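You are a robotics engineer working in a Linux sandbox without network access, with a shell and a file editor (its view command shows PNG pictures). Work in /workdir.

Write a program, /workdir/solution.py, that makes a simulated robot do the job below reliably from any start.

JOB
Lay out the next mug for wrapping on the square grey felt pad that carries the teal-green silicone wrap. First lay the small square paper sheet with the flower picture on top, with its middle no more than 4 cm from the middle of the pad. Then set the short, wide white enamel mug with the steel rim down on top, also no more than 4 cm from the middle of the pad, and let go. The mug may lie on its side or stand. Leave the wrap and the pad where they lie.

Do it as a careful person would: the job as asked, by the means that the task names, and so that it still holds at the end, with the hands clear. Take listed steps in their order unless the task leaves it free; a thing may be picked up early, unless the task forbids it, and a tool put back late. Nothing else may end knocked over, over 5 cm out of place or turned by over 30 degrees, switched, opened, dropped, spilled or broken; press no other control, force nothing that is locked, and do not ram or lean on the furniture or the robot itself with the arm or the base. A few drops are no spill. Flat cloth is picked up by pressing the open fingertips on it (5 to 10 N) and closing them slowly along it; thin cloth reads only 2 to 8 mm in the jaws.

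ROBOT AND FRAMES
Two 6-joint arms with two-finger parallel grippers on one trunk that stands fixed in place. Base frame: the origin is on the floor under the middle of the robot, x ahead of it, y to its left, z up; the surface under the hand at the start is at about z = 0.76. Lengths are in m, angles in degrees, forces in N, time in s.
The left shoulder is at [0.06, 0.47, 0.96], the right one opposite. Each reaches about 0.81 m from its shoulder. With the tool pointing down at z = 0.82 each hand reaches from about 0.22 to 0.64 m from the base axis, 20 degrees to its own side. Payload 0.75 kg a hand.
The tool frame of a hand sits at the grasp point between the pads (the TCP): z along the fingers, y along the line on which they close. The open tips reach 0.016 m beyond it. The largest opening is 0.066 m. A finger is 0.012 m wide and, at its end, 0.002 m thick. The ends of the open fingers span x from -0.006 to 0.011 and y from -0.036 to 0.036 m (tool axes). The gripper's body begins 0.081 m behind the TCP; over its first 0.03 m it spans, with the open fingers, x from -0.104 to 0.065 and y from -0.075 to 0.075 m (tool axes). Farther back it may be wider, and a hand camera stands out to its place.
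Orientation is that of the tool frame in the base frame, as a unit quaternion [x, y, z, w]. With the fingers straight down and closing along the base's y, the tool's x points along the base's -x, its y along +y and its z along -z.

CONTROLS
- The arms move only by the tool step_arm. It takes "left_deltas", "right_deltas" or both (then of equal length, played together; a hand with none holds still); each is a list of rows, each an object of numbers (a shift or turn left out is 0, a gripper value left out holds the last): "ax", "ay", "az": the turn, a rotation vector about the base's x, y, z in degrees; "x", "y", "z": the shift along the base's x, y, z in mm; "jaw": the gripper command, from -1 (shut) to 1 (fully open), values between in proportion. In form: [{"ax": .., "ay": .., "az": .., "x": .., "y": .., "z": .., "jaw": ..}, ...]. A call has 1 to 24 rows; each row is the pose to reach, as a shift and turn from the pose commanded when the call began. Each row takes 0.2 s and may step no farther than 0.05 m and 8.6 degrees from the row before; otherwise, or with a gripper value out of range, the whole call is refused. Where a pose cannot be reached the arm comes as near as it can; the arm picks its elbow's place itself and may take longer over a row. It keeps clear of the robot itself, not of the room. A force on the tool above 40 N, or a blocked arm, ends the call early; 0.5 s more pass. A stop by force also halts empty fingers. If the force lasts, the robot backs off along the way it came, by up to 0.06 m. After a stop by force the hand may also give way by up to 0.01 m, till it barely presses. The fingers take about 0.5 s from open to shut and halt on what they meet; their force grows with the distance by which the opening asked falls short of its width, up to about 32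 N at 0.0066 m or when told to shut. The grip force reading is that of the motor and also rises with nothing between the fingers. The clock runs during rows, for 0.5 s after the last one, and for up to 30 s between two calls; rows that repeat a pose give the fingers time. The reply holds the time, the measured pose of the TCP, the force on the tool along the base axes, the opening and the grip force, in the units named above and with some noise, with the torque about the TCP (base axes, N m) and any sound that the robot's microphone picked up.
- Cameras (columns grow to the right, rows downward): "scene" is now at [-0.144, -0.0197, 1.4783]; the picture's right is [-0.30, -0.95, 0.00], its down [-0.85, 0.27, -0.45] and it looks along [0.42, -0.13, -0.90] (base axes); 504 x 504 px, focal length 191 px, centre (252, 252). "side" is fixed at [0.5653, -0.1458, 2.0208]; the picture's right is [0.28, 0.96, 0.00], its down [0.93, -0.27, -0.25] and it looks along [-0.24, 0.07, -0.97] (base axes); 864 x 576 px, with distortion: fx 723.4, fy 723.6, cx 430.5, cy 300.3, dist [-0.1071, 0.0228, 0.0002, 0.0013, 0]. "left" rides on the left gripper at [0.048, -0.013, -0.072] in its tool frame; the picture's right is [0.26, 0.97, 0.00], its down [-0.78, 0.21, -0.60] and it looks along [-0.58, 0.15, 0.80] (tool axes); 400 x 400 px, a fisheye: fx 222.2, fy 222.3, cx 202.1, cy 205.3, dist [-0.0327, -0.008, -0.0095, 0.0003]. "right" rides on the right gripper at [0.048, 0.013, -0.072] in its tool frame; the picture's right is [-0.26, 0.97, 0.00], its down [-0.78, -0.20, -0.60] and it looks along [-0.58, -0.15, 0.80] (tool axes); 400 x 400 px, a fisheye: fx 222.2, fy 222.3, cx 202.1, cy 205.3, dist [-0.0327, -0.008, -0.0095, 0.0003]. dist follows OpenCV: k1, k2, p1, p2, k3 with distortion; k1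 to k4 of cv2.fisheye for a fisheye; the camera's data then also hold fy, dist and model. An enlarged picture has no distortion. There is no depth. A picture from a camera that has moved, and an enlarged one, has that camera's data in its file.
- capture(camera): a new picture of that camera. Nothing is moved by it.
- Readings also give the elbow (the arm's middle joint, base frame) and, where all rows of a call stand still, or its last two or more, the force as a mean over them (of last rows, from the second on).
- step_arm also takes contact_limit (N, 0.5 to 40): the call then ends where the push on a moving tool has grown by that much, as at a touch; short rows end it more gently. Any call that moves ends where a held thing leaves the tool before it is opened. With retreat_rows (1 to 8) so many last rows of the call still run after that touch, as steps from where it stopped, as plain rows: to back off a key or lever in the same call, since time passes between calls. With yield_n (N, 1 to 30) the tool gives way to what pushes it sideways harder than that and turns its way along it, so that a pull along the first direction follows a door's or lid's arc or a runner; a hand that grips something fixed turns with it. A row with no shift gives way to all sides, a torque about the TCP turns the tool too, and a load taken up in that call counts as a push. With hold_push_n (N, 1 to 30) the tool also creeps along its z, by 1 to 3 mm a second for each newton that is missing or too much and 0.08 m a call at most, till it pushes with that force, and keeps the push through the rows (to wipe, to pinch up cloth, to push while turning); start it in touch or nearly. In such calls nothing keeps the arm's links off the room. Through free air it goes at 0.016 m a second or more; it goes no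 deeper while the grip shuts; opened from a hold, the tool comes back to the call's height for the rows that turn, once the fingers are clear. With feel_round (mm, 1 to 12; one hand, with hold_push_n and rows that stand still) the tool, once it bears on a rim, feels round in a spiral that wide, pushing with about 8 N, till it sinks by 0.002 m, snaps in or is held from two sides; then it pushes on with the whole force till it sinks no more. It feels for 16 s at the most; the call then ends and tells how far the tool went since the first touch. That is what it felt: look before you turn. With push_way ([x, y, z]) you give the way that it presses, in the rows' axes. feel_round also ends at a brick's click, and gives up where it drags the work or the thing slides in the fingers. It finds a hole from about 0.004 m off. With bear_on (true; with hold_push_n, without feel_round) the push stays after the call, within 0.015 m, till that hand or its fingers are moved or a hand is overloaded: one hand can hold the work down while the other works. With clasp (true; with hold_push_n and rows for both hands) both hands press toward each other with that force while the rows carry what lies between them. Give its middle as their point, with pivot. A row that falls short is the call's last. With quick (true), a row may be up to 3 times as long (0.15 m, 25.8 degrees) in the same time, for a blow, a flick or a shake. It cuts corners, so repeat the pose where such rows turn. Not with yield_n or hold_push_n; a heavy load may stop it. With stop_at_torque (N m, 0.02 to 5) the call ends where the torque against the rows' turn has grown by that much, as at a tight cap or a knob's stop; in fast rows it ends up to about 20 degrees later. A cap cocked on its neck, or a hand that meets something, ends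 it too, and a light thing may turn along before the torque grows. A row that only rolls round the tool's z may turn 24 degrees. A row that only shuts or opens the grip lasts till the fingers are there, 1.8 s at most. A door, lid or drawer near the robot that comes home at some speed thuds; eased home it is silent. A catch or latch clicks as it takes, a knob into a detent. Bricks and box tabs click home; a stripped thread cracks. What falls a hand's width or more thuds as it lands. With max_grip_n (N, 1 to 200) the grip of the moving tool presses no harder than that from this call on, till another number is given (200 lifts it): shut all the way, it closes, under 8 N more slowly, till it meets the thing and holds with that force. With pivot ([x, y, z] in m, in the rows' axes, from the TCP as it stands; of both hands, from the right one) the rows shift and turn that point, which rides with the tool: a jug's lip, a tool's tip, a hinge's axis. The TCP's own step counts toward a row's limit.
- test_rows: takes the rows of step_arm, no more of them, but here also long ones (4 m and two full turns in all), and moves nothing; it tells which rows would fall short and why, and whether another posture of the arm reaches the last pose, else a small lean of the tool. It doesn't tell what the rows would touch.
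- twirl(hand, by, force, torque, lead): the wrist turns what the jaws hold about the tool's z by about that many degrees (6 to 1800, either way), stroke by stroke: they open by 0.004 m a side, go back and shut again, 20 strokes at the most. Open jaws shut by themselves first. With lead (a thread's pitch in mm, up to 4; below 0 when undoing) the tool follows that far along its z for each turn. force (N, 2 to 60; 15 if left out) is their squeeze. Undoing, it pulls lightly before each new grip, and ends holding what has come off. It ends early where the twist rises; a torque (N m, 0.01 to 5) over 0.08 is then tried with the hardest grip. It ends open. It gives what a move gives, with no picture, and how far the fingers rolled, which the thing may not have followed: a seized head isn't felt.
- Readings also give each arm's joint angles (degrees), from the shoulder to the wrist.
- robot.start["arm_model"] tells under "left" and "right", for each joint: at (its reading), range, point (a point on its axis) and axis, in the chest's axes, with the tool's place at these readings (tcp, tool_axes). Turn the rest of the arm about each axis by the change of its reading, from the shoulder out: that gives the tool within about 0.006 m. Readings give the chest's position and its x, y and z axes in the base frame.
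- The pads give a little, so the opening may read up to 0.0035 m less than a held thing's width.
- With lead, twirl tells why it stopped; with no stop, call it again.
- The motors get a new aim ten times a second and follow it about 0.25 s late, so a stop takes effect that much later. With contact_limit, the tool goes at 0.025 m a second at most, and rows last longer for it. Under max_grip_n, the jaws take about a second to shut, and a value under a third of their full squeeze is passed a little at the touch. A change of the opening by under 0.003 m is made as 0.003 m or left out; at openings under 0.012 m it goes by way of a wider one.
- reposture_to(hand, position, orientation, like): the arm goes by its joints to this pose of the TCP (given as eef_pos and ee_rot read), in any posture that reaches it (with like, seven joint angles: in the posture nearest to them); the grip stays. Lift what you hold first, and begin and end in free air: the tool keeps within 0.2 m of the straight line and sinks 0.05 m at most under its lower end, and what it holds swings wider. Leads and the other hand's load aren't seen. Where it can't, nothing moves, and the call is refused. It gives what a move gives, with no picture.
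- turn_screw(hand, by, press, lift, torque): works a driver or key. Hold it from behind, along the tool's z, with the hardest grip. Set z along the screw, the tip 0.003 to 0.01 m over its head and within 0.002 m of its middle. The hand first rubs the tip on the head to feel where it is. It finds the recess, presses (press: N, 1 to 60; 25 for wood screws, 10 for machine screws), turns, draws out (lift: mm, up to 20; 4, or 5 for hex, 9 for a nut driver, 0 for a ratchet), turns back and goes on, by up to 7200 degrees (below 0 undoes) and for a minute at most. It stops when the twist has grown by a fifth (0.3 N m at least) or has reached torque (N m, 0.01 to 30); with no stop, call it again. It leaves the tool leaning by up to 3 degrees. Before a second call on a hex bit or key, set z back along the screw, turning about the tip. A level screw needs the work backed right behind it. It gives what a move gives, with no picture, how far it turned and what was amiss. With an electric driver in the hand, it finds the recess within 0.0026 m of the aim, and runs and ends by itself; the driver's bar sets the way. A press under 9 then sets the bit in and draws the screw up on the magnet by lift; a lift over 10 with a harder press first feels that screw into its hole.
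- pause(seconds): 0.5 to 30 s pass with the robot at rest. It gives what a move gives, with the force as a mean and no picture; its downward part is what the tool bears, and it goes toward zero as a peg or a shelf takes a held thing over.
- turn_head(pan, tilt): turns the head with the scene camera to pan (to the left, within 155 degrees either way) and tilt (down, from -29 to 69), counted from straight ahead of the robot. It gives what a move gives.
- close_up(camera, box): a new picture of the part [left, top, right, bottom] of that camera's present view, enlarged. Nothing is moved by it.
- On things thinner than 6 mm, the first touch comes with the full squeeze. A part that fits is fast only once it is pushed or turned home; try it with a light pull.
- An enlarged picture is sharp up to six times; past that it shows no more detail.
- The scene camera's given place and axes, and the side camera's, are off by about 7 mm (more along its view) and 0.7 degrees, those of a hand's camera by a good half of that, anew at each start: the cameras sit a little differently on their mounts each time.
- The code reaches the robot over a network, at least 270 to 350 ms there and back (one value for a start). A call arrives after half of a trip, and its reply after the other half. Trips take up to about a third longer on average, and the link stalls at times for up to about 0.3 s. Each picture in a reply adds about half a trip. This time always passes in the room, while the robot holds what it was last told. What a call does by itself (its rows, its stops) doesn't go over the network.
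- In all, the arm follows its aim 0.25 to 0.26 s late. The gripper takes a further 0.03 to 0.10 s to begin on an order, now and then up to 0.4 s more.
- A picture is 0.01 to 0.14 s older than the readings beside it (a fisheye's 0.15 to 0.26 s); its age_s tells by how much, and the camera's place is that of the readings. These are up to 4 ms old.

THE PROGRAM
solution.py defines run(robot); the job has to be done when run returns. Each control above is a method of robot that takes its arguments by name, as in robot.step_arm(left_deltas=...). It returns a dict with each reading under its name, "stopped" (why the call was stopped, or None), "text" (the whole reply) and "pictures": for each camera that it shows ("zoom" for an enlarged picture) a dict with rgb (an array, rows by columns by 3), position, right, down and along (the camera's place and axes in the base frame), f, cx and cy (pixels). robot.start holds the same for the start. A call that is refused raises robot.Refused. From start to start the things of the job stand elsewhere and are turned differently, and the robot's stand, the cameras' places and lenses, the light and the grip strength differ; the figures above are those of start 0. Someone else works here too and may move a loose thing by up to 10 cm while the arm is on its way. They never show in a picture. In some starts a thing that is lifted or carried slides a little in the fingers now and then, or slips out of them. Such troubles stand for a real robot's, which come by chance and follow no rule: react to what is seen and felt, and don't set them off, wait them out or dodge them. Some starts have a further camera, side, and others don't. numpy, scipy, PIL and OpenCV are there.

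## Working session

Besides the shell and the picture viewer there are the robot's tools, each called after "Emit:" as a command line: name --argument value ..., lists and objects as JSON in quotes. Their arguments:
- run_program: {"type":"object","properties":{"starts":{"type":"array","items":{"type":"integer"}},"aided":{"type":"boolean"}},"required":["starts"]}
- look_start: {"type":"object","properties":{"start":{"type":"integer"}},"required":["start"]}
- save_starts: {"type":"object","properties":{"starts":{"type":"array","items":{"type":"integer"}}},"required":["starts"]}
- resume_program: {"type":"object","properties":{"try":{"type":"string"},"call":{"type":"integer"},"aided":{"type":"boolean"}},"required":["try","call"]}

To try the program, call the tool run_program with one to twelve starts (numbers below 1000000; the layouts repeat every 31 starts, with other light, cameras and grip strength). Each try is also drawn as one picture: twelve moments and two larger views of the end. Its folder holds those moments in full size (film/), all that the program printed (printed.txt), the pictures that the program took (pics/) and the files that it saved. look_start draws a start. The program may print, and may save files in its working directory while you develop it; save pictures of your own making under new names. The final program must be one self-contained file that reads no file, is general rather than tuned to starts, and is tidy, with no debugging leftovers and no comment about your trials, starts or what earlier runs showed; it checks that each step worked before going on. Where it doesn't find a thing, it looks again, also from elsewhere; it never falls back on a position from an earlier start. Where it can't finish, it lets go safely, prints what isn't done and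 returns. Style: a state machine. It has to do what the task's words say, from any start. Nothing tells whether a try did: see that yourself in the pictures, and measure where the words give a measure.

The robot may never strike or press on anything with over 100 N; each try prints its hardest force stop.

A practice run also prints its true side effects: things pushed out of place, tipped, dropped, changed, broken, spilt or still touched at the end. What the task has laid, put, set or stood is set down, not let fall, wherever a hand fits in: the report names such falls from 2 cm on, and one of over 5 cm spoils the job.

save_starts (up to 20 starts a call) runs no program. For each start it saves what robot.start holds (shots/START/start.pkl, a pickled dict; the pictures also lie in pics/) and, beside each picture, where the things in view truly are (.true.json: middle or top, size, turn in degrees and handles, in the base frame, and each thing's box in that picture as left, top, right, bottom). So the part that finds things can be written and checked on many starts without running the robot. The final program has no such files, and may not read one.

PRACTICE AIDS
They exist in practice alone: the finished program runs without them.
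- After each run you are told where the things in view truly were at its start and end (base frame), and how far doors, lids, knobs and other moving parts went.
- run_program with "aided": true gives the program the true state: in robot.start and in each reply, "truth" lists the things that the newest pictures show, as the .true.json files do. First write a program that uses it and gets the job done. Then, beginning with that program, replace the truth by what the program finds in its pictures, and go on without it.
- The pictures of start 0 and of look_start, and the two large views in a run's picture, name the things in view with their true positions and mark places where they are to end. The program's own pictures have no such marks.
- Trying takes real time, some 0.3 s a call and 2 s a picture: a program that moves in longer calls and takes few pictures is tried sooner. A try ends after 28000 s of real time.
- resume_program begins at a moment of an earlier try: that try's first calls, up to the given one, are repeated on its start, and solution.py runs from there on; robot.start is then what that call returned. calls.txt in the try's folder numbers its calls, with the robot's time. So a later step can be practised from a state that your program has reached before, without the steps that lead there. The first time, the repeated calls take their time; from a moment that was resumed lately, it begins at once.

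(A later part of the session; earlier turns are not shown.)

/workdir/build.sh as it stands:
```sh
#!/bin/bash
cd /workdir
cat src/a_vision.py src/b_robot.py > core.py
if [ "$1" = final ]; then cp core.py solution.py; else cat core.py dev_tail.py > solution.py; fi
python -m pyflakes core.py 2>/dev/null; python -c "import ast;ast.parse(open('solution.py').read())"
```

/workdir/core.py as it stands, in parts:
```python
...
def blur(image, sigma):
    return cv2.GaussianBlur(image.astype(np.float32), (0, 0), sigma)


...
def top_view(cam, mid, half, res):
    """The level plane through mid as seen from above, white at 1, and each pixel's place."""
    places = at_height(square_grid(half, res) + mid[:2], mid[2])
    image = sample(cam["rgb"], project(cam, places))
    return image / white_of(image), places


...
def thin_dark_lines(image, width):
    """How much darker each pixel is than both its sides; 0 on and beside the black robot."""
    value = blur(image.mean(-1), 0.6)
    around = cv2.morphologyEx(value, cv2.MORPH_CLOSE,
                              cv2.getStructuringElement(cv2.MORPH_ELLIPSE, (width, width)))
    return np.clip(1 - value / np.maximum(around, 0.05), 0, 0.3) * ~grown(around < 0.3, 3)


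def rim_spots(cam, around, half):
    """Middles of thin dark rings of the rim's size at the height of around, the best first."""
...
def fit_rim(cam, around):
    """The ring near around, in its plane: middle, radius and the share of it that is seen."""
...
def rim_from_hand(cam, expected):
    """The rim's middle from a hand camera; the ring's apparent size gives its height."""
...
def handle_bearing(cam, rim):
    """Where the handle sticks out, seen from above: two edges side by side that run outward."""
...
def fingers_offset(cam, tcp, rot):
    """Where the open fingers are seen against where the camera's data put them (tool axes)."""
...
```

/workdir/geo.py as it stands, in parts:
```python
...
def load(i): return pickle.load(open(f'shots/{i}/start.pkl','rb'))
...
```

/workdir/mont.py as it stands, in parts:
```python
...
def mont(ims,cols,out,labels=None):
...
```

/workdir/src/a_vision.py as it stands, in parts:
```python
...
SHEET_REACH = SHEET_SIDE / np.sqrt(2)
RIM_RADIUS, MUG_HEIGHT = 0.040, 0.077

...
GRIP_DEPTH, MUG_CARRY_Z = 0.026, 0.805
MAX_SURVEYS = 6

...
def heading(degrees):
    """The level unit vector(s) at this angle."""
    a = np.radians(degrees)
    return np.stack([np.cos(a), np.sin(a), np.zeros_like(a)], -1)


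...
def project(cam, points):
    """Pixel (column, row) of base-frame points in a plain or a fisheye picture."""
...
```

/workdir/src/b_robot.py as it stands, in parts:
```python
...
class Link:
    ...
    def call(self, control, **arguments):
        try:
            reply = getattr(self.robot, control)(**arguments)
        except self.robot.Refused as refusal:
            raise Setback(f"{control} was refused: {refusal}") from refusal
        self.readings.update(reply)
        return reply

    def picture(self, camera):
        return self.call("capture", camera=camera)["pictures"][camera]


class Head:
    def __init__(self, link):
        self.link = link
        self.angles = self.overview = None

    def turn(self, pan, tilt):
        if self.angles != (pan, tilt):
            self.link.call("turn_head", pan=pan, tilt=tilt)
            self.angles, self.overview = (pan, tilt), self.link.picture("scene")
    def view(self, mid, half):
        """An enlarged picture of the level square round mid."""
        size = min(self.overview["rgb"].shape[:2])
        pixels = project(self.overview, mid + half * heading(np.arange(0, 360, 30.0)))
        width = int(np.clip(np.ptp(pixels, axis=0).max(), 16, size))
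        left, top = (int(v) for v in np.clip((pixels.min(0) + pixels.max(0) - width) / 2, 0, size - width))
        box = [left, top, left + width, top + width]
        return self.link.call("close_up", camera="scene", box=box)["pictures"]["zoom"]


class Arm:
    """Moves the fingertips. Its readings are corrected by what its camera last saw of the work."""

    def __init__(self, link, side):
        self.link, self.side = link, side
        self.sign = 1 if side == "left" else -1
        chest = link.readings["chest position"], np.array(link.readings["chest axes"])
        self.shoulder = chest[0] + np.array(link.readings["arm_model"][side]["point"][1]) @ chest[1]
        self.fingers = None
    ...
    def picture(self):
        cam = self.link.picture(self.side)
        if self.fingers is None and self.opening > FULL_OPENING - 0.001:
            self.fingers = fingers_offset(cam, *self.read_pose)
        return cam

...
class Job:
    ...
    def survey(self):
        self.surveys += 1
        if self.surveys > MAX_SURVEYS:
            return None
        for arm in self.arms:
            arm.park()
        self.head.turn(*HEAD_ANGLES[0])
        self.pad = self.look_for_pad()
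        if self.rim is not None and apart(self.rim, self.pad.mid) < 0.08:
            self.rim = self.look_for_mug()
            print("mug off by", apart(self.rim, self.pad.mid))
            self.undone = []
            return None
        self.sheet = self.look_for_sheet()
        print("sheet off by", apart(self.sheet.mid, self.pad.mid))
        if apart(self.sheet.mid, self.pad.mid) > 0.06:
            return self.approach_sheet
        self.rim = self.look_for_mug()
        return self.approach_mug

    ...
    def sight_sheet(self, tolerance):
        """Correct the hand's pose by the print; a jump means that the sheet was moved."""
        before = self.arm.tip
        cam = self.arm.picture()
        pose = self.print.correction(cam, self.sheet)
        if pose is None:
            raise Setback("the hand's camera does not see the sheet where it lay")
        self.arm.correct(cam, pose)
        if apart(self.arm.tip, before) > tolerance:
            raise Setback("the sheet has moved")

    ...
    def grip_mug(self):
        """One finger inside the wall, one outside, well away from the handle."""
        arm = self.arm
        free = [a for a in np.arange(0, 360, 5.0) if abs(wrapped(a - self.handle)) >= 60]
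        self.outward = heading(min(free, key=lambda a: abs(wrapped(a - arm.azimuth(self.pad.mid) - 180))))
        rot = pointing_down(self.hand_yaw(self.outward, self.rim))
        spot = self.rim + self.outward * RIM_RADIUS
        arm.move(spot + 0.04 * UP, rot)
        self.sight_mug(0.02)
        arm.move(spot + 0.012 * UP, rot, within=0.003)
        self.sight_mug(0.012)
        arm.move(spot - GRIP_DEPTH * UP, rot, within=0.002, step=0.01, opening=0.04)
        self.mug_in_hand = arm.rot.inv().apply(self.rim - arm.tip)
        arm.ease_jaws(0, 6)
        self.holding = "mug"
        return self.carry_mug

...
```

Emit:
run_program --starts '[1]' --aided true

```text
start 1: the program ran to its end; ended at 240 s after 252 calls; force stops 0; side effects: none; picture: runs/009_start1/film.png
truly, at the start (base frame, m): coaster transfer sheet middle [0.4, 0.21, 0.761], its own corners [[0.447, 0.262, 0.762], [0.453, 0.163, 0.761], [0.353, 0.157, 0.762], [0.348, 0.257, 0.762]], 100% lying open; pressing pad middle [0.351, 0.008, 0.766], turned -88.0 degrees; enamel mug middle [0.415, -0.238, 0.799], turned 96.0 degrees; teal silicone wrap hasp middle [0.357, -0.102, 0.786], turned to 124.0 degrees (shut 0.0, open -80.0); teal silicone wrap hook bar middle [0.345, 0.122, 0.776], turned -87.0 degrees; teal silicone wrap latch bar middle [0.357, -0.103, 0.776], turned -87.0 degrees; teal silicone wrap middle [0.351, 0.008, 0.774], its own corners [[0.286, 0.109, 0.778], [0.297, -0.099, 0.778], [0.416, -0.093, 0.778], [0.405, 0.115, 0.778]], 100% lying open; tumbler lid middle [0.592, 0.088, 0.768], turned -70.0 degrees; butcher paper sheet middle [0.59, -0.216, 0.76], its own corners [[0.572, -0.067, 0.76], [0.47, -0.307, 0.761], [0.608, -0.365, 0.761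], [0.71, -0.126, 0.76]], 100% lying open; button guard middle [0.77, 0.18, 0.956], slid to 0.0 (shut 0.0, open 0.022); basket release button middle [0.771, 0.181, 0.95], slid to -0.0 (shut 0.0, open 0.005)
truly, at the end (base frame, m): coaster transfer sheet middle [0.351, 0.011, 0.775], its own corners [[0.411, 0.048, 0.777], [0.388, -0.049, 0.776], [0.29, -0.026, 0.776], [0.322, 0.059, 0.778]], 100% lying open; pressing pad middle [0.351, 0.008, 0.766], turned -88.0 degrees; enamel mug middle [0.415, -0.238, 0.799], turned 96.0 degrees; oven glove middle [0.342, 0.771, 0.774], turned -86.0 degrees; coaster blank middle [0.58, -0.62, 0.762], turned -84.0 degrees; narrow heat tape roll middle [0.645, 0.602, 0.824], turned 43.0 degrees; tape drum middle [0.647, 0.6, 0.825], turned to -0.0 degrees (shut 0.0, open 360.0); tape dispenser middle [0.634, 0.588, 0.801], turned 43.0 degrees; trivet middle [0.63, -0.47, 0.769], turned -85.0 degrees; transfer sheet box middle [0.704, 0.491, 0.783], turned 43.0 degrees
truly, parts that move: teal silicone wrap hasp turns from 0 (shut) to -80 (open) degrees: 124 at the start, 124 to 124.1 on the way, 124.1 at the end; button guard slides from 0 (shut) to 22 (open) mm: 0 at the start, 0 to 0 on the way, 0 at the end; basket release button slides from 0 (shut) to 5 (open) mm: -0 at the start, -0 to -0 on the way, -0 at the end; tape drum turns from 0 (shut) to 360 (open) degrees: -0 at the start, -0 to -0 on the way, -0 at the end; air fryer drawer slides from 0 (shut) to 235 (open) mm: 0 at the start, 0 to 0 on the way, 0 at the end; air fryer timer dial turns from 0 (shut) to 300 (open) degrees: 0 at the start, 0 to 0 on the way, 0 at the end; air fryer temperature dial turns from 0 (shut) to 240 (open) degrees: 0 at the start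, 0 to 0 on the way, 0 at the end
sheet off by 0.20803030565704872
sheet off by 0.004242640687119287
survey: the mug is not to be seen standing
sheet off by 0.004242640687119287
survey: the mug is not to be seen standing
sheet off by 0.004242640687119287
survey: the mug is not to be seen standing
sheet off by 0.004242640687119287
survey: the mug is not to be seen standing
sheet off by 0.004242640687119287
survey: the mug is not to be seen standing
Not done: the sheet is not on the pad; the mug is not on the sheet
```

```bash
cd /workdir; head -75 runs/009_start1/log.txt | cut -c1-230
```

```text
  1 t3.2 left n12 {'x': -8.9, 'y': 400.6, 'z': -10.9, 'ax': -0.6, 'ay': -0.3, 'jaw': 1.0}  -> [0.3226, 0.519, 1.0181] F [2.4, -0.4, 0.1] op 0.0659 0.2  
  2 t6.3 right n11 {'x': -2.2, 'y': -383.8, 'z': -8.3, 'ax': 0.5, 'ay': -0.3, 'jaw': 1.0}  -> [0.324, -0.5177, 1.0187] F [1.5, -0.3, 1.2] op 0.0659 0.1  
  4 t7.7 capture scene S [0.4, 0.21, 0.761] [1, 0, 1, 1] 1.0 M [0.415, -0.238, 0.799] 96.0 0 P [0.351, 0.008, 0.766]
  5 t7.7 close_up scene S [0.4, 0.21, 0.761] [1, 0, 1, 1] 1.0 M [0.415, -0.238, 0.799] 96.0 0 P [0.351, 0.008, 0.766]
* find_pad -> ([0.364, 0.012, 0.776], 91.5000) 0.3s 
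  6 t7.7 close_up scene S [0.4, 0.21, 0.761] [1, 0, 1, 1] 1.0 M [0.415, -0.238, 0.799] 96.0 0 P [0.351, 0.008, 0.766]
* find_pad -> ([0.366, 0.012, 0.776], 91.5000) 0.5s 
  7 t7.7 close_up scene S [0.4, 0.21, 0.761] [1, 0, 1, 1] 1.0 M [0.415, -0.238, 0.799] 96.0 0 P [0.351, 0.008, 0.766]
* flower_spots -> ([0.41, 0.2151, 0.765]) 0.1s 
  8 t7.7 close_up scene S [0.4, 0.21, 0.761] [1, 0, 1, 1] 1.0 M [0.415, -0.238, 0.799] 96.0 0 P [0.351, 0.008, 0.766]
* learn_sheet -> (([0.415, 0.2142, 0.761], 2.9050), <<run_path>.Print object at 0x) 0.4s 
* survey -> approach_sheet 12.8s 
  9 t14.1 left n9 {'x': 59.0, 'y': -215.6, 'z': -172.6, 'ax': 1.4, 'az': 47.9, 'jaw': 1.0}  -> [0.3782, 0.3082, 0.8491] F [-10.8, 5.9, 2.0] op 0.0659 0.1  
  10 t14.1 capture left S [0.4, 0.21, 0.761] [1, 0, 1, 1] 1.0 M [0.415, -0.238, 0.799] 96.0 0 P [0.351, 0.008, 0.766]
* fingers_offset -> [-0.0026, -0.0032, 0.0037] 0.0s 
* sight_sheet -> None 1.4s tip [0.3916, 0.3096, 0.8375] err [0.0166, 0.0044, 0.0034] [-0.5, 0.3, -0.0] corner 0.0223 lat -0.0551 roll -1.1
  11 t14.1 close_up scene S [0.4, 0.21, 0.761] [1, 0, 1, 1] 1.0 M [0.415, -0.238, 0.799] 96.0 0 P [0.351, 0.008, 0.766]
* find -> ([0.415, 0.2142, 0.761], 3.0000) 0.2s 
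* approach_sheet -> pinch_sheet 5.4s 
  12 t17.3 left n3 {'x': -24.3, 'y': -52.1, 'z': -51.5, 'ax': -2.0, 'ay': -1.6, 'az': 0.4}  -> [0.3599, 0.2547, 0.8014] F [1.9, -1.4, 6.2] op 0.0659 0.0  
  13 t17.3 capture left S [0.4, 0.21, 0.761] [1, 0, 1, 1] 1.0 M [0.415, -0.238, 0.799] 96.0 0 P [0.351, 0.008, 0.766]
* sight_sheet -> None 1.4s tip [0.3722, 0.2543, 0.79] err [0.0146, 0.0033, 0.0036] [-0.3, -0.4, 0.2] corner 0.0450 lat -0.0011 roll 2.6
  14 t19.4 left n1 {'x': -4.0, 'y': 2.5, 'z': -21.0, 'ax': 0.1, 'ay': 1.4, 'az': -0.5, 'jaw': -0.1}  -> [0.3547, 0.2548, 0.7801] F [2.5, -2.1, 7.1] op 0.03 0.0  
  15 t19.4 capture left S [0.4, 0.21, 0.761] [1, 0, 1, 1] 1.0 M [0.415, -0.238, 0.799] 96.0 0 P [0.351, 0.008, 0.766]
* sight_sheet -> None 1.7s tip [0.3661, 0.2543, 0.7691] err [0.0142, 0.003, 0.004] [-0.3, -0.1, 0.4] corner 0.0225 lat 0.0030 roll 1.3
  16 t21.8 left n3 {'x': 1.6, 'y': 2.6, 'z': -6.1, 'ax': -0.1, 'ay': -0.1}  -> [0.3554, 0.256, 0.7756] F [-2.2, -1.6, 16.2] op 0.0305 1.0  
  17 t24.3 left n8 {} {'hold_push_n': 5} -> [0.3553, 0.2561, 0.7756] F [0.6, -2.5, 13.3] op 0.0302 0.8  
  18 t24.3 capture left S [0.4, 0.21, 0.761] [1, 0, 1, -1] 1.0 M [0.415, -0.238, 0.799] 96.0 0 P [0.351, 0.008, 0.766]
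* sight_sheet -> None 1.7s tip [0.3659, 0.2553, 0.764] err [0.0134, 0.0028, 0.0034] [-0.4, -0.2, 0.3] corner 0.0218 lat 0.0024 roll 1.5
  19 t32.7 left n7 {'jaw': -1.0} {'hold_push_n': 5} -> [0.3576, 0.255, 0.7759] F [-4.9, 1.9, 11.7] op 0.0017 5.9  
* pinch_sheet -> lift_sheet 44.1s 
  20 t34.5 left n5 {'z': 50.0}  -> [0.3489, 0.2624, 0.8073] F [-1.0, 0.4, -9.9] op 0.0015 5.2  
  21 t36.8 left n7 {'x': -4.0, 'y': 3.5, 'z': 98.4, 'ax': -13.8, 'ay': -15.7}  -> [0.3505, 0.2614, 0.91] F [12.0, -8.9, -1.2] op 0.0015 5.5  
  22 t36.8 close_up scene S [0.381, 0.225, 0.862] [95, 54, 112, 136] 0.78 M [0.415, -0.238, 0.799] 96.0 0 P [0.351, 0.008, 0.766]
* find -> None 0.2s 
* lift_sheet -> lay_sheet 15.2s 
  23 t36.8 close_up scene S [0.38, 0.226, 0.861] [94, 53, 111, 136] 0.78 M [0.415, -0.238, 0.799] 96.0 0 P [0.351, 0.008, 0.766]
* find_pad -> ([0.366, 0.012, 0.776], 91.5000) 0.5s 
  24 t41.7 left n12 {'x': -11.8, 'y': -223.1, 'z': -4.3, 'az': -14.2}  -> [0.3389, 0.0417, 0.911] F [-8.4, 14.0, -1.4] op 0.0015 4.7  
  25 t42.7 left n1 {'x': -0.2, 'y': -3.4, 'z': -5.3, 'ax': 1.0, 'ay': 1.4, 'az': -0.5}  -> [0.3374, 0.0376, 0.9059] F [-9.8, 13.8, -1.4] op 0.0015 5.6  
  26 t42.7 close_up scene S [0.357, -0.006, 0.858] [91, 50, 109, 133] 0.77 M [0.415, -0.238, 0.799] 96.0 0 P [0.351, 0.008, 0.766]
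* find_pad -> ([0.364, 0.012, 0.776], 91.5000) 0.5s 
  27 t46.9 left n12 {'x': -15.4, 'y': 25.6, 'z': -111.2, 'ax': 0.2, 'ay': -0.2, 'az': 0.1}  -> [0.325, 0.0611, 0.8] F [2.8, -2.5, 6.4] op 0.0015 5.8  
  28 t48.0 left n1 {'x': -3.0, 'y': 2.1, 'z': -5.3, 'ax': 0.2, 'ay': 0.3}  -> [0.3228, 0.0635, 0.7948] F [1.5, -2.7, 6.4] op 0.0015 5.7  
  29 t50.9 left n5 {'jaw': -0.3}  -> [0.3228, 0.0642, 0.7936] F [1.5, -1.4, -0.2] op 0.0242 0.0  
  30 t52.9 left n6 {'x': -11.1, 'y': 16.6, 'z': 60.0}  -> [0.3097, 0.082, 0.8371] F [9.1, -12.8, -7.0] op 0.0242 0.0  
* lay_sheet -> survey 54.2s 
  31 t54.5 left n4 {'z': 117.2}  -> [0.3092, 0.0815, 0.9497] F [-0.7, -1.1, -9.3] op 0.0242 0.1  
  32 t58.0 left n13 {'x': 15.3, 'y': 438.5, 'z': 65.3, 'ax': 16.9, 'ay': 4.9, 'az': -32.8, 'jaw': 1.0}  -> [0.3238, 0.5138, 1.0348] F [-9.3, -2.6, -7.3] op 0.0658 0.0  
  33 t58.0 close_up scene S [0.351, 0.011, 0.775] [16, 15, 15, 17] 1.0 M [0.415, -0.238, 0.799] 96.0 0 P [0.351, 0.008, 0.766]
* find_pad -> ([0.366, 0.012, 0.776], 91.5000) 0.5s 
  34 t58.0 close_up scene S [0.351, 0.011, 0.775] [16, 15, 15, 17] 1.0 M [0.415, -0.238, 0.799] 96.0 0 P [0.351, 0.008, 0.766]
* find -> ([0.363, 0.015, 0.777], -13.0000) 0.1s 
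  35 t58.0 close_up scene S [0.351, 0.011, 0.775] [16, 15, 15, 17] 1.0 M [0.415, -0.238, 0.799] 96.0 0 P [0.351, 0.008, 0.766]
  36 t58.0 close_up scene S [0.351, 0.011, 0.775] [16, 15, 15, 17] 1.0 M [0.415, -0.238, 0.799] 96.0 0 P [0.351, 0.008, 0.766]
* look_at_mug -> None 1.1s 
  37 t58.0 close_up scene S [0.351, 0.011, 0.775] [16, 15, 15, 17] 1.0 M [0.415, -0.238, 0.799] 96.0 0 P [0.351, 0.008, 0.766]
* look_at_mug -> None 0.7s 
  38 t58.0 close_up scene S [0.351, 0.011, 0.775] [16, 15, 15, 17] 1.0 M [0.415, -0.238, 0.799] 96.0 0 P [0.351, 0.008, 0.766]
* look_at_mug -> None 0.8s 
  39 t58.0 close_up scene S [0.351, 0.011, 0.775] [16, 15, 15, 17] 1.0 M [0.415, -0.238, 0.799] 96.0 0 P [0.351, 0.008, 0.766]
  40 t58.0 close_up scene S [0.351, 0.011, 0.775] [16, 15, 15, 17] 1.0 M [0.415, -0.238, 0.799] 96.0 0 P [0.351, 0.008, 0.766]
* look_at_mug -> None 0.9s 
  41 t58.0 close_up scene S [0.351, 0.011, 0.775] [16, 15, 15, 17] 1.0 M [0.415, -0.238, 0.799] 96.0 0 P [0.351, 0.008, 0.766]
* look_at_mug -> None 0.7s 
  42 t58.0 close_up scene S [0.351, 0.011, 0.775] [16, 15, 15, 17] 1.0 M [0.415, -0.238, 0.799] 96.0 0 P [0.351, 0.008, 0.766]
* look_at_mug -> None 0.7s 
  44 t65.5 capture scene S [0.351, 0.011, 0.775] [16, 15, 15, 17] 1.0 M [0.415, -0.238, 0.799] 96.0 0 P [0.351, 0.008, 0.766]
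  45 t65.5 close_up scene S [0.351, 0.011, 0.775] [16, 15, 15, 17] 1.0 M [0.415, -0.238, 0.799] 96.0 0 P [0.351, 0.008, 0.766]
  46 t65.5 close_up scene S [0.351, 0.011, 0.775] [16, 15, 15, 17] 1.0 M [0.415, -0.238, 0.799] 96.0 0 P [0.351, 0.008, 0.766]
* look_at_mug -> None 0.8s 
  47 t65.5 close_up scene S [0.351, 0.011, 0.775] [16, 15, 15, 17] 1.0 M [0.415, -0.238, 0.799] 96.0 0 P [0.351, 0.008, 0.766]
* look_at_mug -> None 0.8s 
  48 t65.5 close_up scene S [0.351, 0.011, 0.775] [16, 15, 15, 17] 1.0 M [0.415, -0.238, 0.799] 96.0 0 P [0.351, 0.008, 0.766]
* look_at_mug -> None 0.8s 
```

View /workdir/runs/009_start1/film.png

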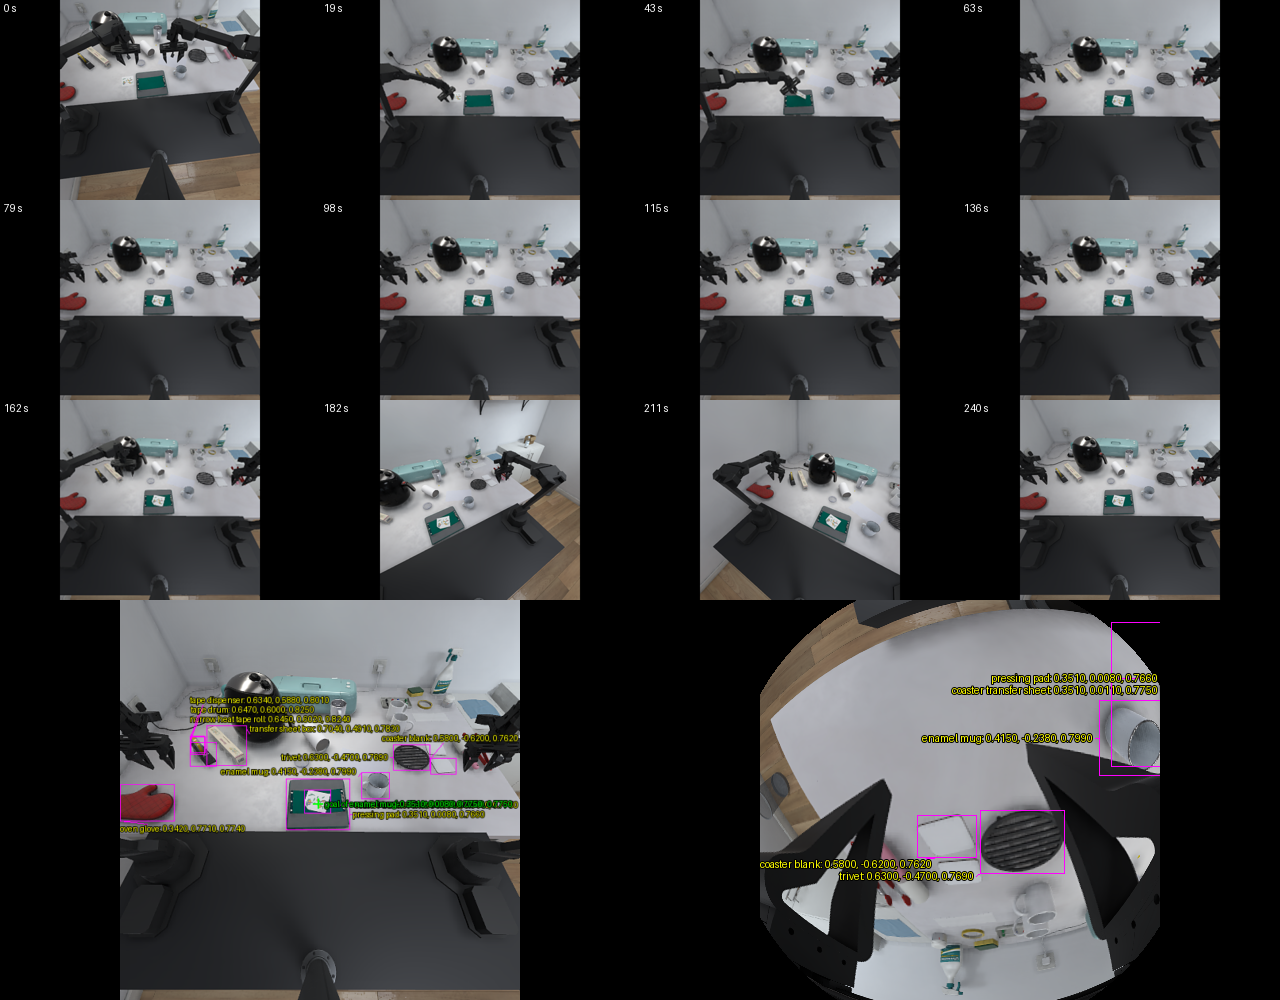

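```bash
cd /workdir; cat > dv.py <<'E'
import json,glob,pickle,numpy as np,sys
from PIL import Image
from core import *
def cam(run,n):
    f=glob.glob(f'runs/{run}/pics/{n:03d}_*.png')[0]
    c=json.load(open(f[:-4]+'.json'))
    for k in('position','right','down','along'): c[k]=np.array(c[k])
    c['rgb']=np.array(Image.open(f).convert('RGB')); return c
def st(run,n): return pickle.load(open(f'runs/{run}/r{n:03d}.pkl','rb'))
def show(ims,cols,sz=400,labels=None):
    from mont import mont
    out=[]
    for a in ims:
        if isinstance(a,dict): a=a['rgb']
        if a.dtype!=np.uint8: a=(np.clip(a*(0.85 if a.ndim==3 else 1/max(a.max(),1e-9)),0,1)*255).astype(np.uint8)
        i=Image.fromarray(a).convert('RGB');k=sz/max(i.size);out.append(i.resize((int(i.size[0]*k),int(i.size[1]*k)),Image.LANCZOS))
    mont(out,cols,'/tmp/m.png',labels or ['']*len(out))
E
python - <<'E'
from dv import *
R='009_start1'
c=cam(R,35);sp=rim_spots(c,np.array([0.42,-0.28,0.837]),0.36);print(sp)
ims=[c]
for n in (36,37,38):
    c=cam(R,n);ims.append(c)
for n in (36,37,38):
    c=cam(R,n)
    for s in sp:
        q=rim_spots(c,s,0.11)
        if q: print(n,s,q[0],fit_rim(c,q[0]))
c=cam(R,36);im,_=top_view(c,sp[0],0.07,0.0005);ims+=[im,thin_dark_lines(im,13)]
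show(ims,3)
E
```

```text
Traceback (most recent call last):
  File "<stdin>", line 3, in <module>
  File "/workdir/dv.py", line 5, in cam
    f=glob.glob(f'runs/{run}/pics/{n:03d}_*.png')[0]
      ~~~~~~~~~~~~~~~~~~~~~~~~~~~~~~~~~~~~~~~~~~~^^^
IndexError: list index out of range
```

View /tmp/m.png

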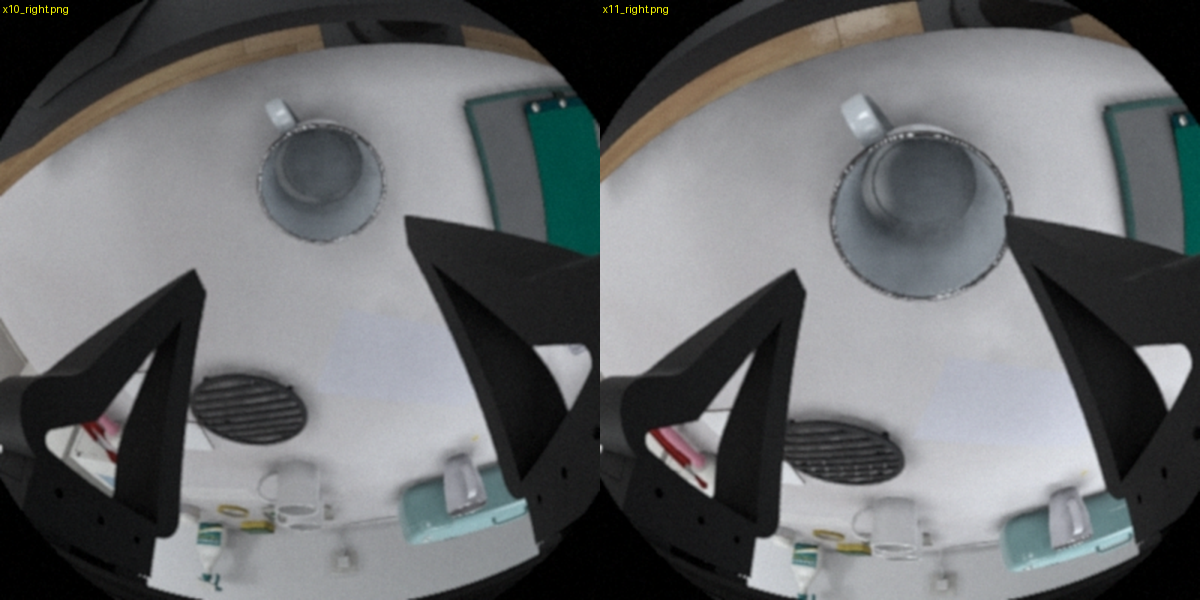

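```bash
cd /workdir; ls runs/009_start1/pics | grep png | tr '\n' ' '; du -sh runs/009_start1; df -h /workdir | tail -1
```

```text
000_left.png 000_right.png 000_scene.png 000_side.png 005_scene.png 006_zoom.png 007_zoom.png 008_zoom.png 009_zoom.png 012_left.png 013_zoom.png 015_left.png 018_left.png 021_left.png 027_zoom.png 028_zoom.png 032_zoom.png 042_zoom.png 043_zoom.png 044_zoom.png 045_zoom.png 046_zoom.png 047_zoom.png 048_zoom.png 049_zoom.png 050_zoom.png 052_zoom.png 054_scene.png 055_zoom.png 056_zoom.png 057_zoom.png 058_zoom.png 059_zoom.png 060_zoom.png 061_zoom.png 062_zoom.png 065_scene.png 066_zoom.png 067_zoom.png 068_zoom.png 069_zoom.png 070_zoom.png 071_zoom.png 072_zoom.png 073_zoom.png 076_scene.png 078_right.png 081_zoom.png 082_zoom.png 083_zoom.png 085_left.png 088_zoom.png 089_zoom.png 090_zoom.png 091_zoom.png 092_zoom.png 093_zoom.png 094_zoom.png 095_zoom.png 096_zoom.png 098_zoom.png 099_zoom.png 100_zoom.png 101_zoom.png 103_scene.png 104_zoom.png 105_zoom.png 106_zoom.png 107_zoom.png 108_zoom.png 109_zoom.png 110_zoom.png 111_zoom.png 114_scene.png 115_zoom.png 116_zoom.png 117_zoom.png 118_zoom.png 119_zoom.png 120_zoom.png 121_zoom.png 122_zoom.png 125_scene.png 127_right.png 129_zoom.png 131_zoom.png 132_zoom.png 134_left.png 137_zoom.png 138_zoom.png 139_zoom.png 140_zoom.png 141_zoom.png 142_zoom.png 143_zoom.png 144_zoom.png 145_zoom.png 146_zoom.png 147_zoom.png 148_zoom.png 150_zoom.png 152_scene.png 153_zoom.png 154_zoom.png 155_zoom.png 156_zoom.png 157_zoom.png 158_zoom.png 159_zoom.png 160_zoom.png 162_scene.png 163_zoom.png 164_zoom.png 165_zoom.png 166_zoom.png 167_zoom.png 168_zoom.png 169_zoom.png 170_zoom.png 172_scene.png 174_right.png 176_zoom.png 177_zoom.png 178_zoom.png 181_left.png 183_zoom.png 184_zoom.png 185_zoom.png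 186_zoom.png 187_zoom.png 188_zoom.png 189_zoom.png 190_zoom.png 191_zoom.png 192_zoom.png 194_zoom.png 195_zoom.png 196_zoom.png 198_scene.png 199_zoom.png 200_zoom.png 201_zoom.png 202_zoom.png 203_zoom.png 204_zoom.png 205_zoom.png 206_zoom.png 208_scene.png 209_zoom.png 210_zoom.png 211_zoom.png 212_zoom.png 213_zoom.png 214_zoom.png 215_zoom.png 216_zoom.png 218_scene.png 220_right.png 222_zoom.png 223_zoom.png 224_zoom.png 227_left.png 229_zoom.png 230_zoom.png 231_zoom.png 232_zoom.png 233_zoom.png 234_zoom.png 235_zoom.png 236_zoom.png 237_zoom.png 238_zoom.png 239_zoom.png 240_zoom.png 241_zoom.png 244_scene.png 245_zoom.png 246_zoom.png 247_zoom.png 248_zoom.png 249_zoom.png 250_zoom.png 251_zoom.png 252_zoom.png 254_scene.png 255_zoom.png 256_zoom.png 257_zoom.png 258_zoom.png 259_zoom.png 260_zoom.png 261_zoom.png 262_zoom.png 264_scene.png 266_right.png 268_zoom.png 269_zoom.png 270_zoom.png 272_left.png 275_zoom.png 276_zoom.png 277_zoom.png 64M	runs/009_start1
/dev/vda        252G  2.1G   80G   3% /
```

```bash
cd /workdir; python - <<'E'
s=open('dv.py').read()
s=s.replace("""    f=glob.glob(f'runs/{run}/pics/{n:03d}_*.png')[0]
""","""    mine=sorted(glob.glob(f'runs/{run}/r[0-9]*.pkl')); theirs=[p for p in sorted(glob.glob(f'runs/{run}/pics/*.png')) if '/000_' not in p]
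    f=theirs[mine.index(f'runs/{run}/r{n:03d}.pkl')]
""")
open('dv.py','w').write(s)
E
python - <<'E'
from dv import *
R='009_start1'
c=cam(R,35);sp=rim_spots(c,np.array([0.42,-0.28,0.837]),0.36);print(sp)
ims=[c]
for n in (36,37,38):
    c=cam(R,n);ims.append(c)
for n in (36,37,38):
    c=cam(R,n)
    for s in sp:
        q=rim_spots(c,s,0.11)
        if q: print(n,s,q[0],fit_rim(c,q[0]))
c=cam(R,36);im,_=top_view(c,sp[0],0.07,0.0005);ims+=[im,thin_dark_lines(im,13)]
show(ims,3)
E
```

```text
[array([ 0.43 , -0.247,  0.837]), array([ 0.622, -0.547,  0.837]), array([ 0.51 , -0.543,  0.837])]
36 [ 0.43  -0.247  0.837] [ 0.43  -0.247  0.837] (array([ 0.42730567, -0.24679571,  0.837     ]), np.float64(0.04242942453930706), np.float64(0.9333333333333333))
37 [ 0.622 -0.547  0.837] [ 0.621 -0.546  0.837] (array([ 0.62983891, -0.55763941,  0.837     ]), np.float64(0.049567953448470946), np.float64(0.18888888888888888))
37 [ 0.51  -0.543  0.837] [ 0.544 -0.541  0.837] (array([ 0.53676057, -0.54796138,  0.837     ]), np.float64(0.04619206360057969), np.float64(0.25555555555555554))
38 [ 0.622 -0.547  0.837] [ 0.621 -0.546  0.837] (array([ 0.63393869, -0.5621209 ,  0.837     ]), np.float64(0.05390969480910044), np.float64(0.2111111111111111))
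38 [ 0.51  -0.543  0.837] [ 0.508 -0.543  0.837] (array([ 0.5203776 , -0.55278659,  0.837     ]), np.float64(0.05000750541082312), np.float64(0.2222222222222222))
```

View /tmp/m.png

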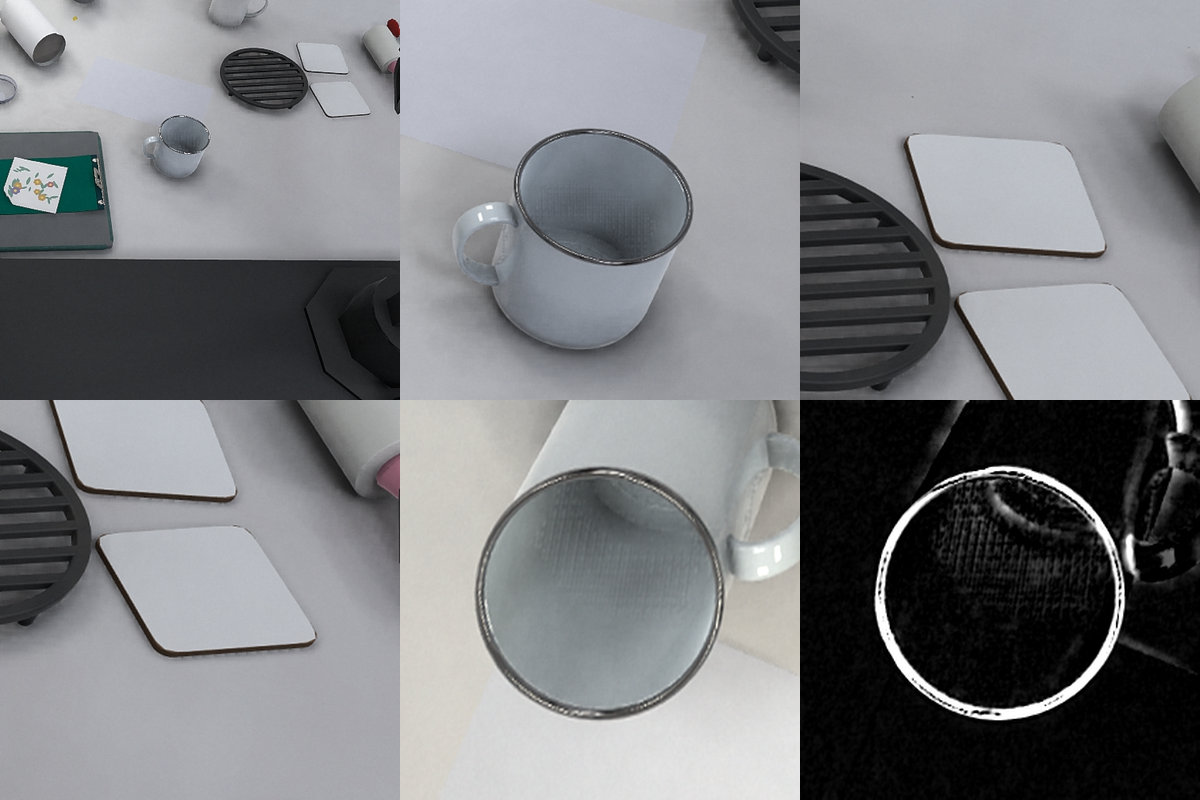

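```bash
cd /workdir; python - <<'E'
from dv import *
import core
S=set()
for i in range(40):
    for f in glob.glob(f'shots/{i}/pics/*.true.json'):
        for t in json.load(open(f))['things']:
            if t['name']=='enamel mug': S.add(tuple(t['size']))
print(S)
core.RIM_RADIUS=0.0418
for n in('x04_zscene','x03_zside'):
    p,s,t=pickle.load(open(f'runs/005_start0/{n}.pkl','rb'))
    q=rim_spots(p,np.array([0.3,-0.3,0.837]),0.11);print(fit_rim(p,q[0]))
for n in('x10_right','x11_right'):
    p,s,t=pickle.load(open(f'runs/005_start0/{n}.pkl','rb'))
    q=rim_spots(p,np.array([0.3,-0.3,0.837]),0.11);print(fit_rim(p,q[0]))
    r=rim_from_hand(p,np.array([0.3,-0.3,0.837]));print(r,handle_bearing(p,r),t['enamel mug']['yaw']%360,fingers_offset(p,np.array(s['right_eef_pos']),Rot.from_quat(s['right_ee_rot'])))
E
```

```text
{(0.112, 0.083, 0.078)}
(array([ 0.28930855, -0.30165346,  0.837     ]), np.float64(0.04213685009508506), np.float64(0.9888888888888889))
(array([ 0.29424662, -0.3051992 ,  0.837     ]), np.float64(0.04288058104500382), np.float64(0.8444444444444444))
(array([ 0.30987144, -0.30301117,  0.837     ]), np.float64(0.042505906608096354), np.float64(0.43333333333333335))Traceback (most recent call last):
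  File "<stdin>", line 16, in <module>
  File "/workdir/core.py", line 400, in handle_bearing
    profile = np.array([sample(image, project(cam, rim - 0.014 * UP + radii * outward + offset * sideways))
                                                   ~~~~^~~~~~~~~~~~
TypeError: unsupported operand type(s) for -: 'NoneType' and 'float'
```

```bash
cd /workdir; python - <<'E'
from dv import *
import core
core.RIM_RADIUS=0.042
ims=[]
for n in('x10_right','x11_right'):
    p,s,t=pickle.load(open(f'runs/005_start0/{n}.pkl','rb'))
    q=rim_spots(p,np.array([0.3,-0.3,0.837]),0.11);print(fit_rim(p,q[0]))
    im,_=top_view(p,q[0],0.08,0.0005);v=blur(np.log(im.mean(-1)+0.05),1);g=np.hypot(*np.gradient(v))
    ims+=[im,thin_dark_lines(im,13),np.clip(g,0,0.06)]
show(ims,3)
E
```

```text
(array([ 0.30992197, -0.30304183,  0.837     ]), np.float64(0.042525260602605905), np.float64(0.43333333333333335))
(array([ 0.30856393, -0.30379272,  0.837     ]), np.float64(0.042711792707682994), np.float64(0.8444444444444444))
```

View /tmp/m.png

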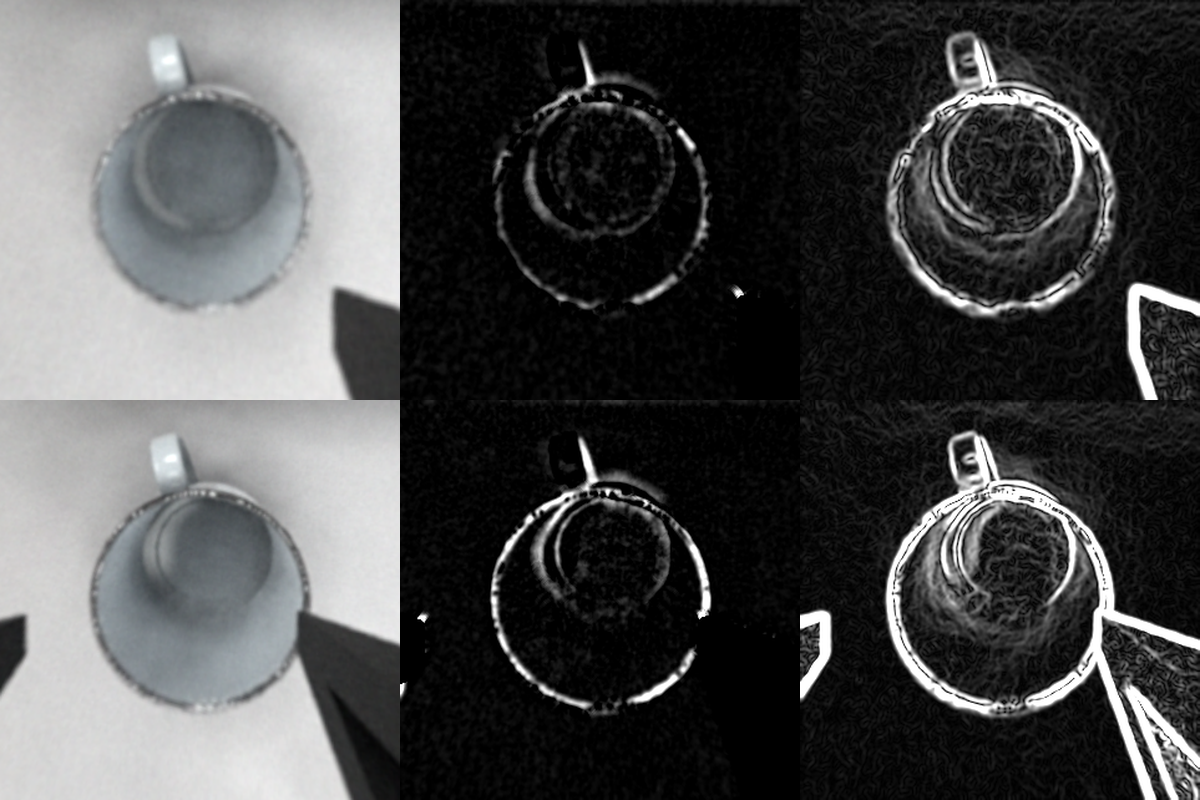

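```bash
cd /workdir; python - <<'E'
p='src/a_vision.py';s=open(p).read()
s=s.replace("RIM_RADIUS, MUG_HEIGHT = 0.040, 0.077","RIM_RADIUS, MUG_HEIGHT = 0.042, 0.077")
open(p,'w').write(s)
p='src/b_robot.py';s=open(p).read()
s=s.replace('''        return self.call("capture", camera=camera)["pictures"][camera]
''','''        return self.call("capture", camera=camera)["pictures"][camera]

    def enlarged(self, camera, overview, mid, half):
        """An enlarged picture of the level disc round mid, picked out in the camera's whole view."""
        size = min(overview["rgb"].shape[:2])
        pixels = project(overview, mid + half * heading(np.arange(0, 360, 30.0)))
        width = int(np.clip(np.ptp(pixels, axis=0).max(), 16, size))
        left, top = (int(v) for v in np.clip((pixels.min(0) + pixels.max(0) - width) / 2, 0, size - width))
        box = [left, top, left + width, top + width]
        return self.call("close_up", camera=camera, box=box)["pictures"]["zoom"]
''')
a=s.index('        """An enlarged picture of the level square round mid."""');b=s.index('class Arm')
s=s[:a]+'        return self.link.enlarged("scene", self.overview, mid, half)\n\n\n'+s[b:]
s=s.replace('''        cam = self.arm.picture()
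        seen = rim_from_hand(cam, self.rim - self.arm.shift_error)
''','''        expected = self.rim - self.arm.shift_error
        cam = self.link.enlarged(self.arm.side, self.arm.picture(), expected, 0.085)
        seen = rim_from_hand(cam, expected)
''')
s=s.replace("spot = self.rim + self.outward * RIM_RADIUS","spot = self.rim + self.outward * (RIM_RADIUS - 0.001)")
s=s.replace("MAX_SURVEYS:","MAX_SURVEYS:")
open(p,'w').write(s)
E
sed -i 's/MAX_SURVEYS = 6/MAX_SURVEYS = 4/' src/a_vision.py; ./build.sh
```

```text
(no output)
```

Emit:
run_program --starts '[2]' --aided true

```text
start 2: the program ran to its end; ended at 100 s after 68 calls; force stops 0; side effects: none; picture: runs/010_start2/film.png
truly, at the start (base frame, m): coaster transfer sheet middle [0.4, 0.16, 0.761], its own corners [[0.447, 0.212, 0.762], [0.453, 0.113, 0.761], [0.353, 0.107, 0.762], [0.347, 0.207, 0.762]], 100% lying open; pressing pad middle [0.38, -0.089, 0.766], turned -179.0 degrees; enamel mug middle [0.288, -0.385, 0.799], turned -41.0 degrees; teal silicone wrap middle [0.38, -0.089, 0.774], its own corners [[0.481, -0.025, 0.778], [0.274, -0.034, 0.778], [0.278, -0.152, 0.778], [0.486, -0.144, 0.778]], 100% lying open; teal silicone wrap hook bar middle [0.494, -0.085, 0.776], turned -178.0 degrees; butcher paper sheet middle [0.59, -0.266, 0.76], its own corners [[0.572, -0.117, 0.76], [0.47, -0.356, 0.761], [0.609, -0.415, 0.761], [0.71, -0.176, 0.76]], 100% lying open; teal silicone wrap hasp middle [0.27, -0.093, 0.786], turned to 124.0 degrees (shut 0.0, open -80.0); teal silicone wrap latch bar middle [0.269, -0.093, 0.776], turned -178.0 degrees; tumbler lid middle [0.592, 0.038, 0.768], turned -70.0 degrees; trivet middle [0.63, -0.52, 0.769],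 turned -85.0 degrees; steel tumbler middle [0.739, -0.031, 0.802], turned -64.0 degrees; tumbler transfer paper middle [0.745, -0.033, 0.806], its own corners [[0.684, -0.083, 0.838], [0.7, -0.101, 0.806], [0.831, -0.028, 0.812], [0.813, -0.006, 0.839]], 30% lying open; basket release button middle [0.771, 0.131, 0.95], slid to -0.0 (shut 0.0, open 0.005)
truly, at the end (base frame, m): coaster transfer sheet middle [0.375, -0.084, 0.775], its own corners [[0.437, -0.051, 0.776], [0.408, -0.147, 0.775], [0.312, -0.117, 0.775], [0.35, -0.035, 0.779]], 100% lying open; pressing pad middle [0.38, -0.088, 0.766], turned -179.0 degrees; enamel mug middle [0.386, -0.095, 0.813], turned -41.0 degrees; oven glove middle [0.342, 0.721, 0.774], turned -86.0 degrees; narrow heat tape roll middle [0.645, 0.553, 0.824], turned 43.0 degrees; tape drum middle [0.647, 0.55, 0.825], turned to -0.0 degrees (shut 0.0, open 360.0); trivet middle [0.63, -0.52, 0.769], turned -85.0 degrees; coaster blank middle [0.58, -0.67, 0.762], turned -84.0 degrees; tape dispenser middle [0.634, 0.538, 0.801], turned 43.0 degrees
truly, parts that move: teal silicone wrap hasp turns from 0 (shut) to -80 (open) degrees: 124 at the start, 124 to 124.2 on the way, 124.2 at the end; basket release button slides from 0 (shut) to 5 (open) mm: -0 at the start, -0 to -0 on the way, -0 at the end; tape drum turns from 0 (shut) to 360 (open) degrees: -0 at the start, -0 to -0 on the way, -0 at the end; air fryer drawer slides from 0 (shut) to 235 (open) mm: 0 at the start, 0 to 0 on the way, 0 at the end
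sheet off by 0.2489026029229714
sheet off by 0.006708203932499375
mug off by 0.004883791478490726
Done.
```

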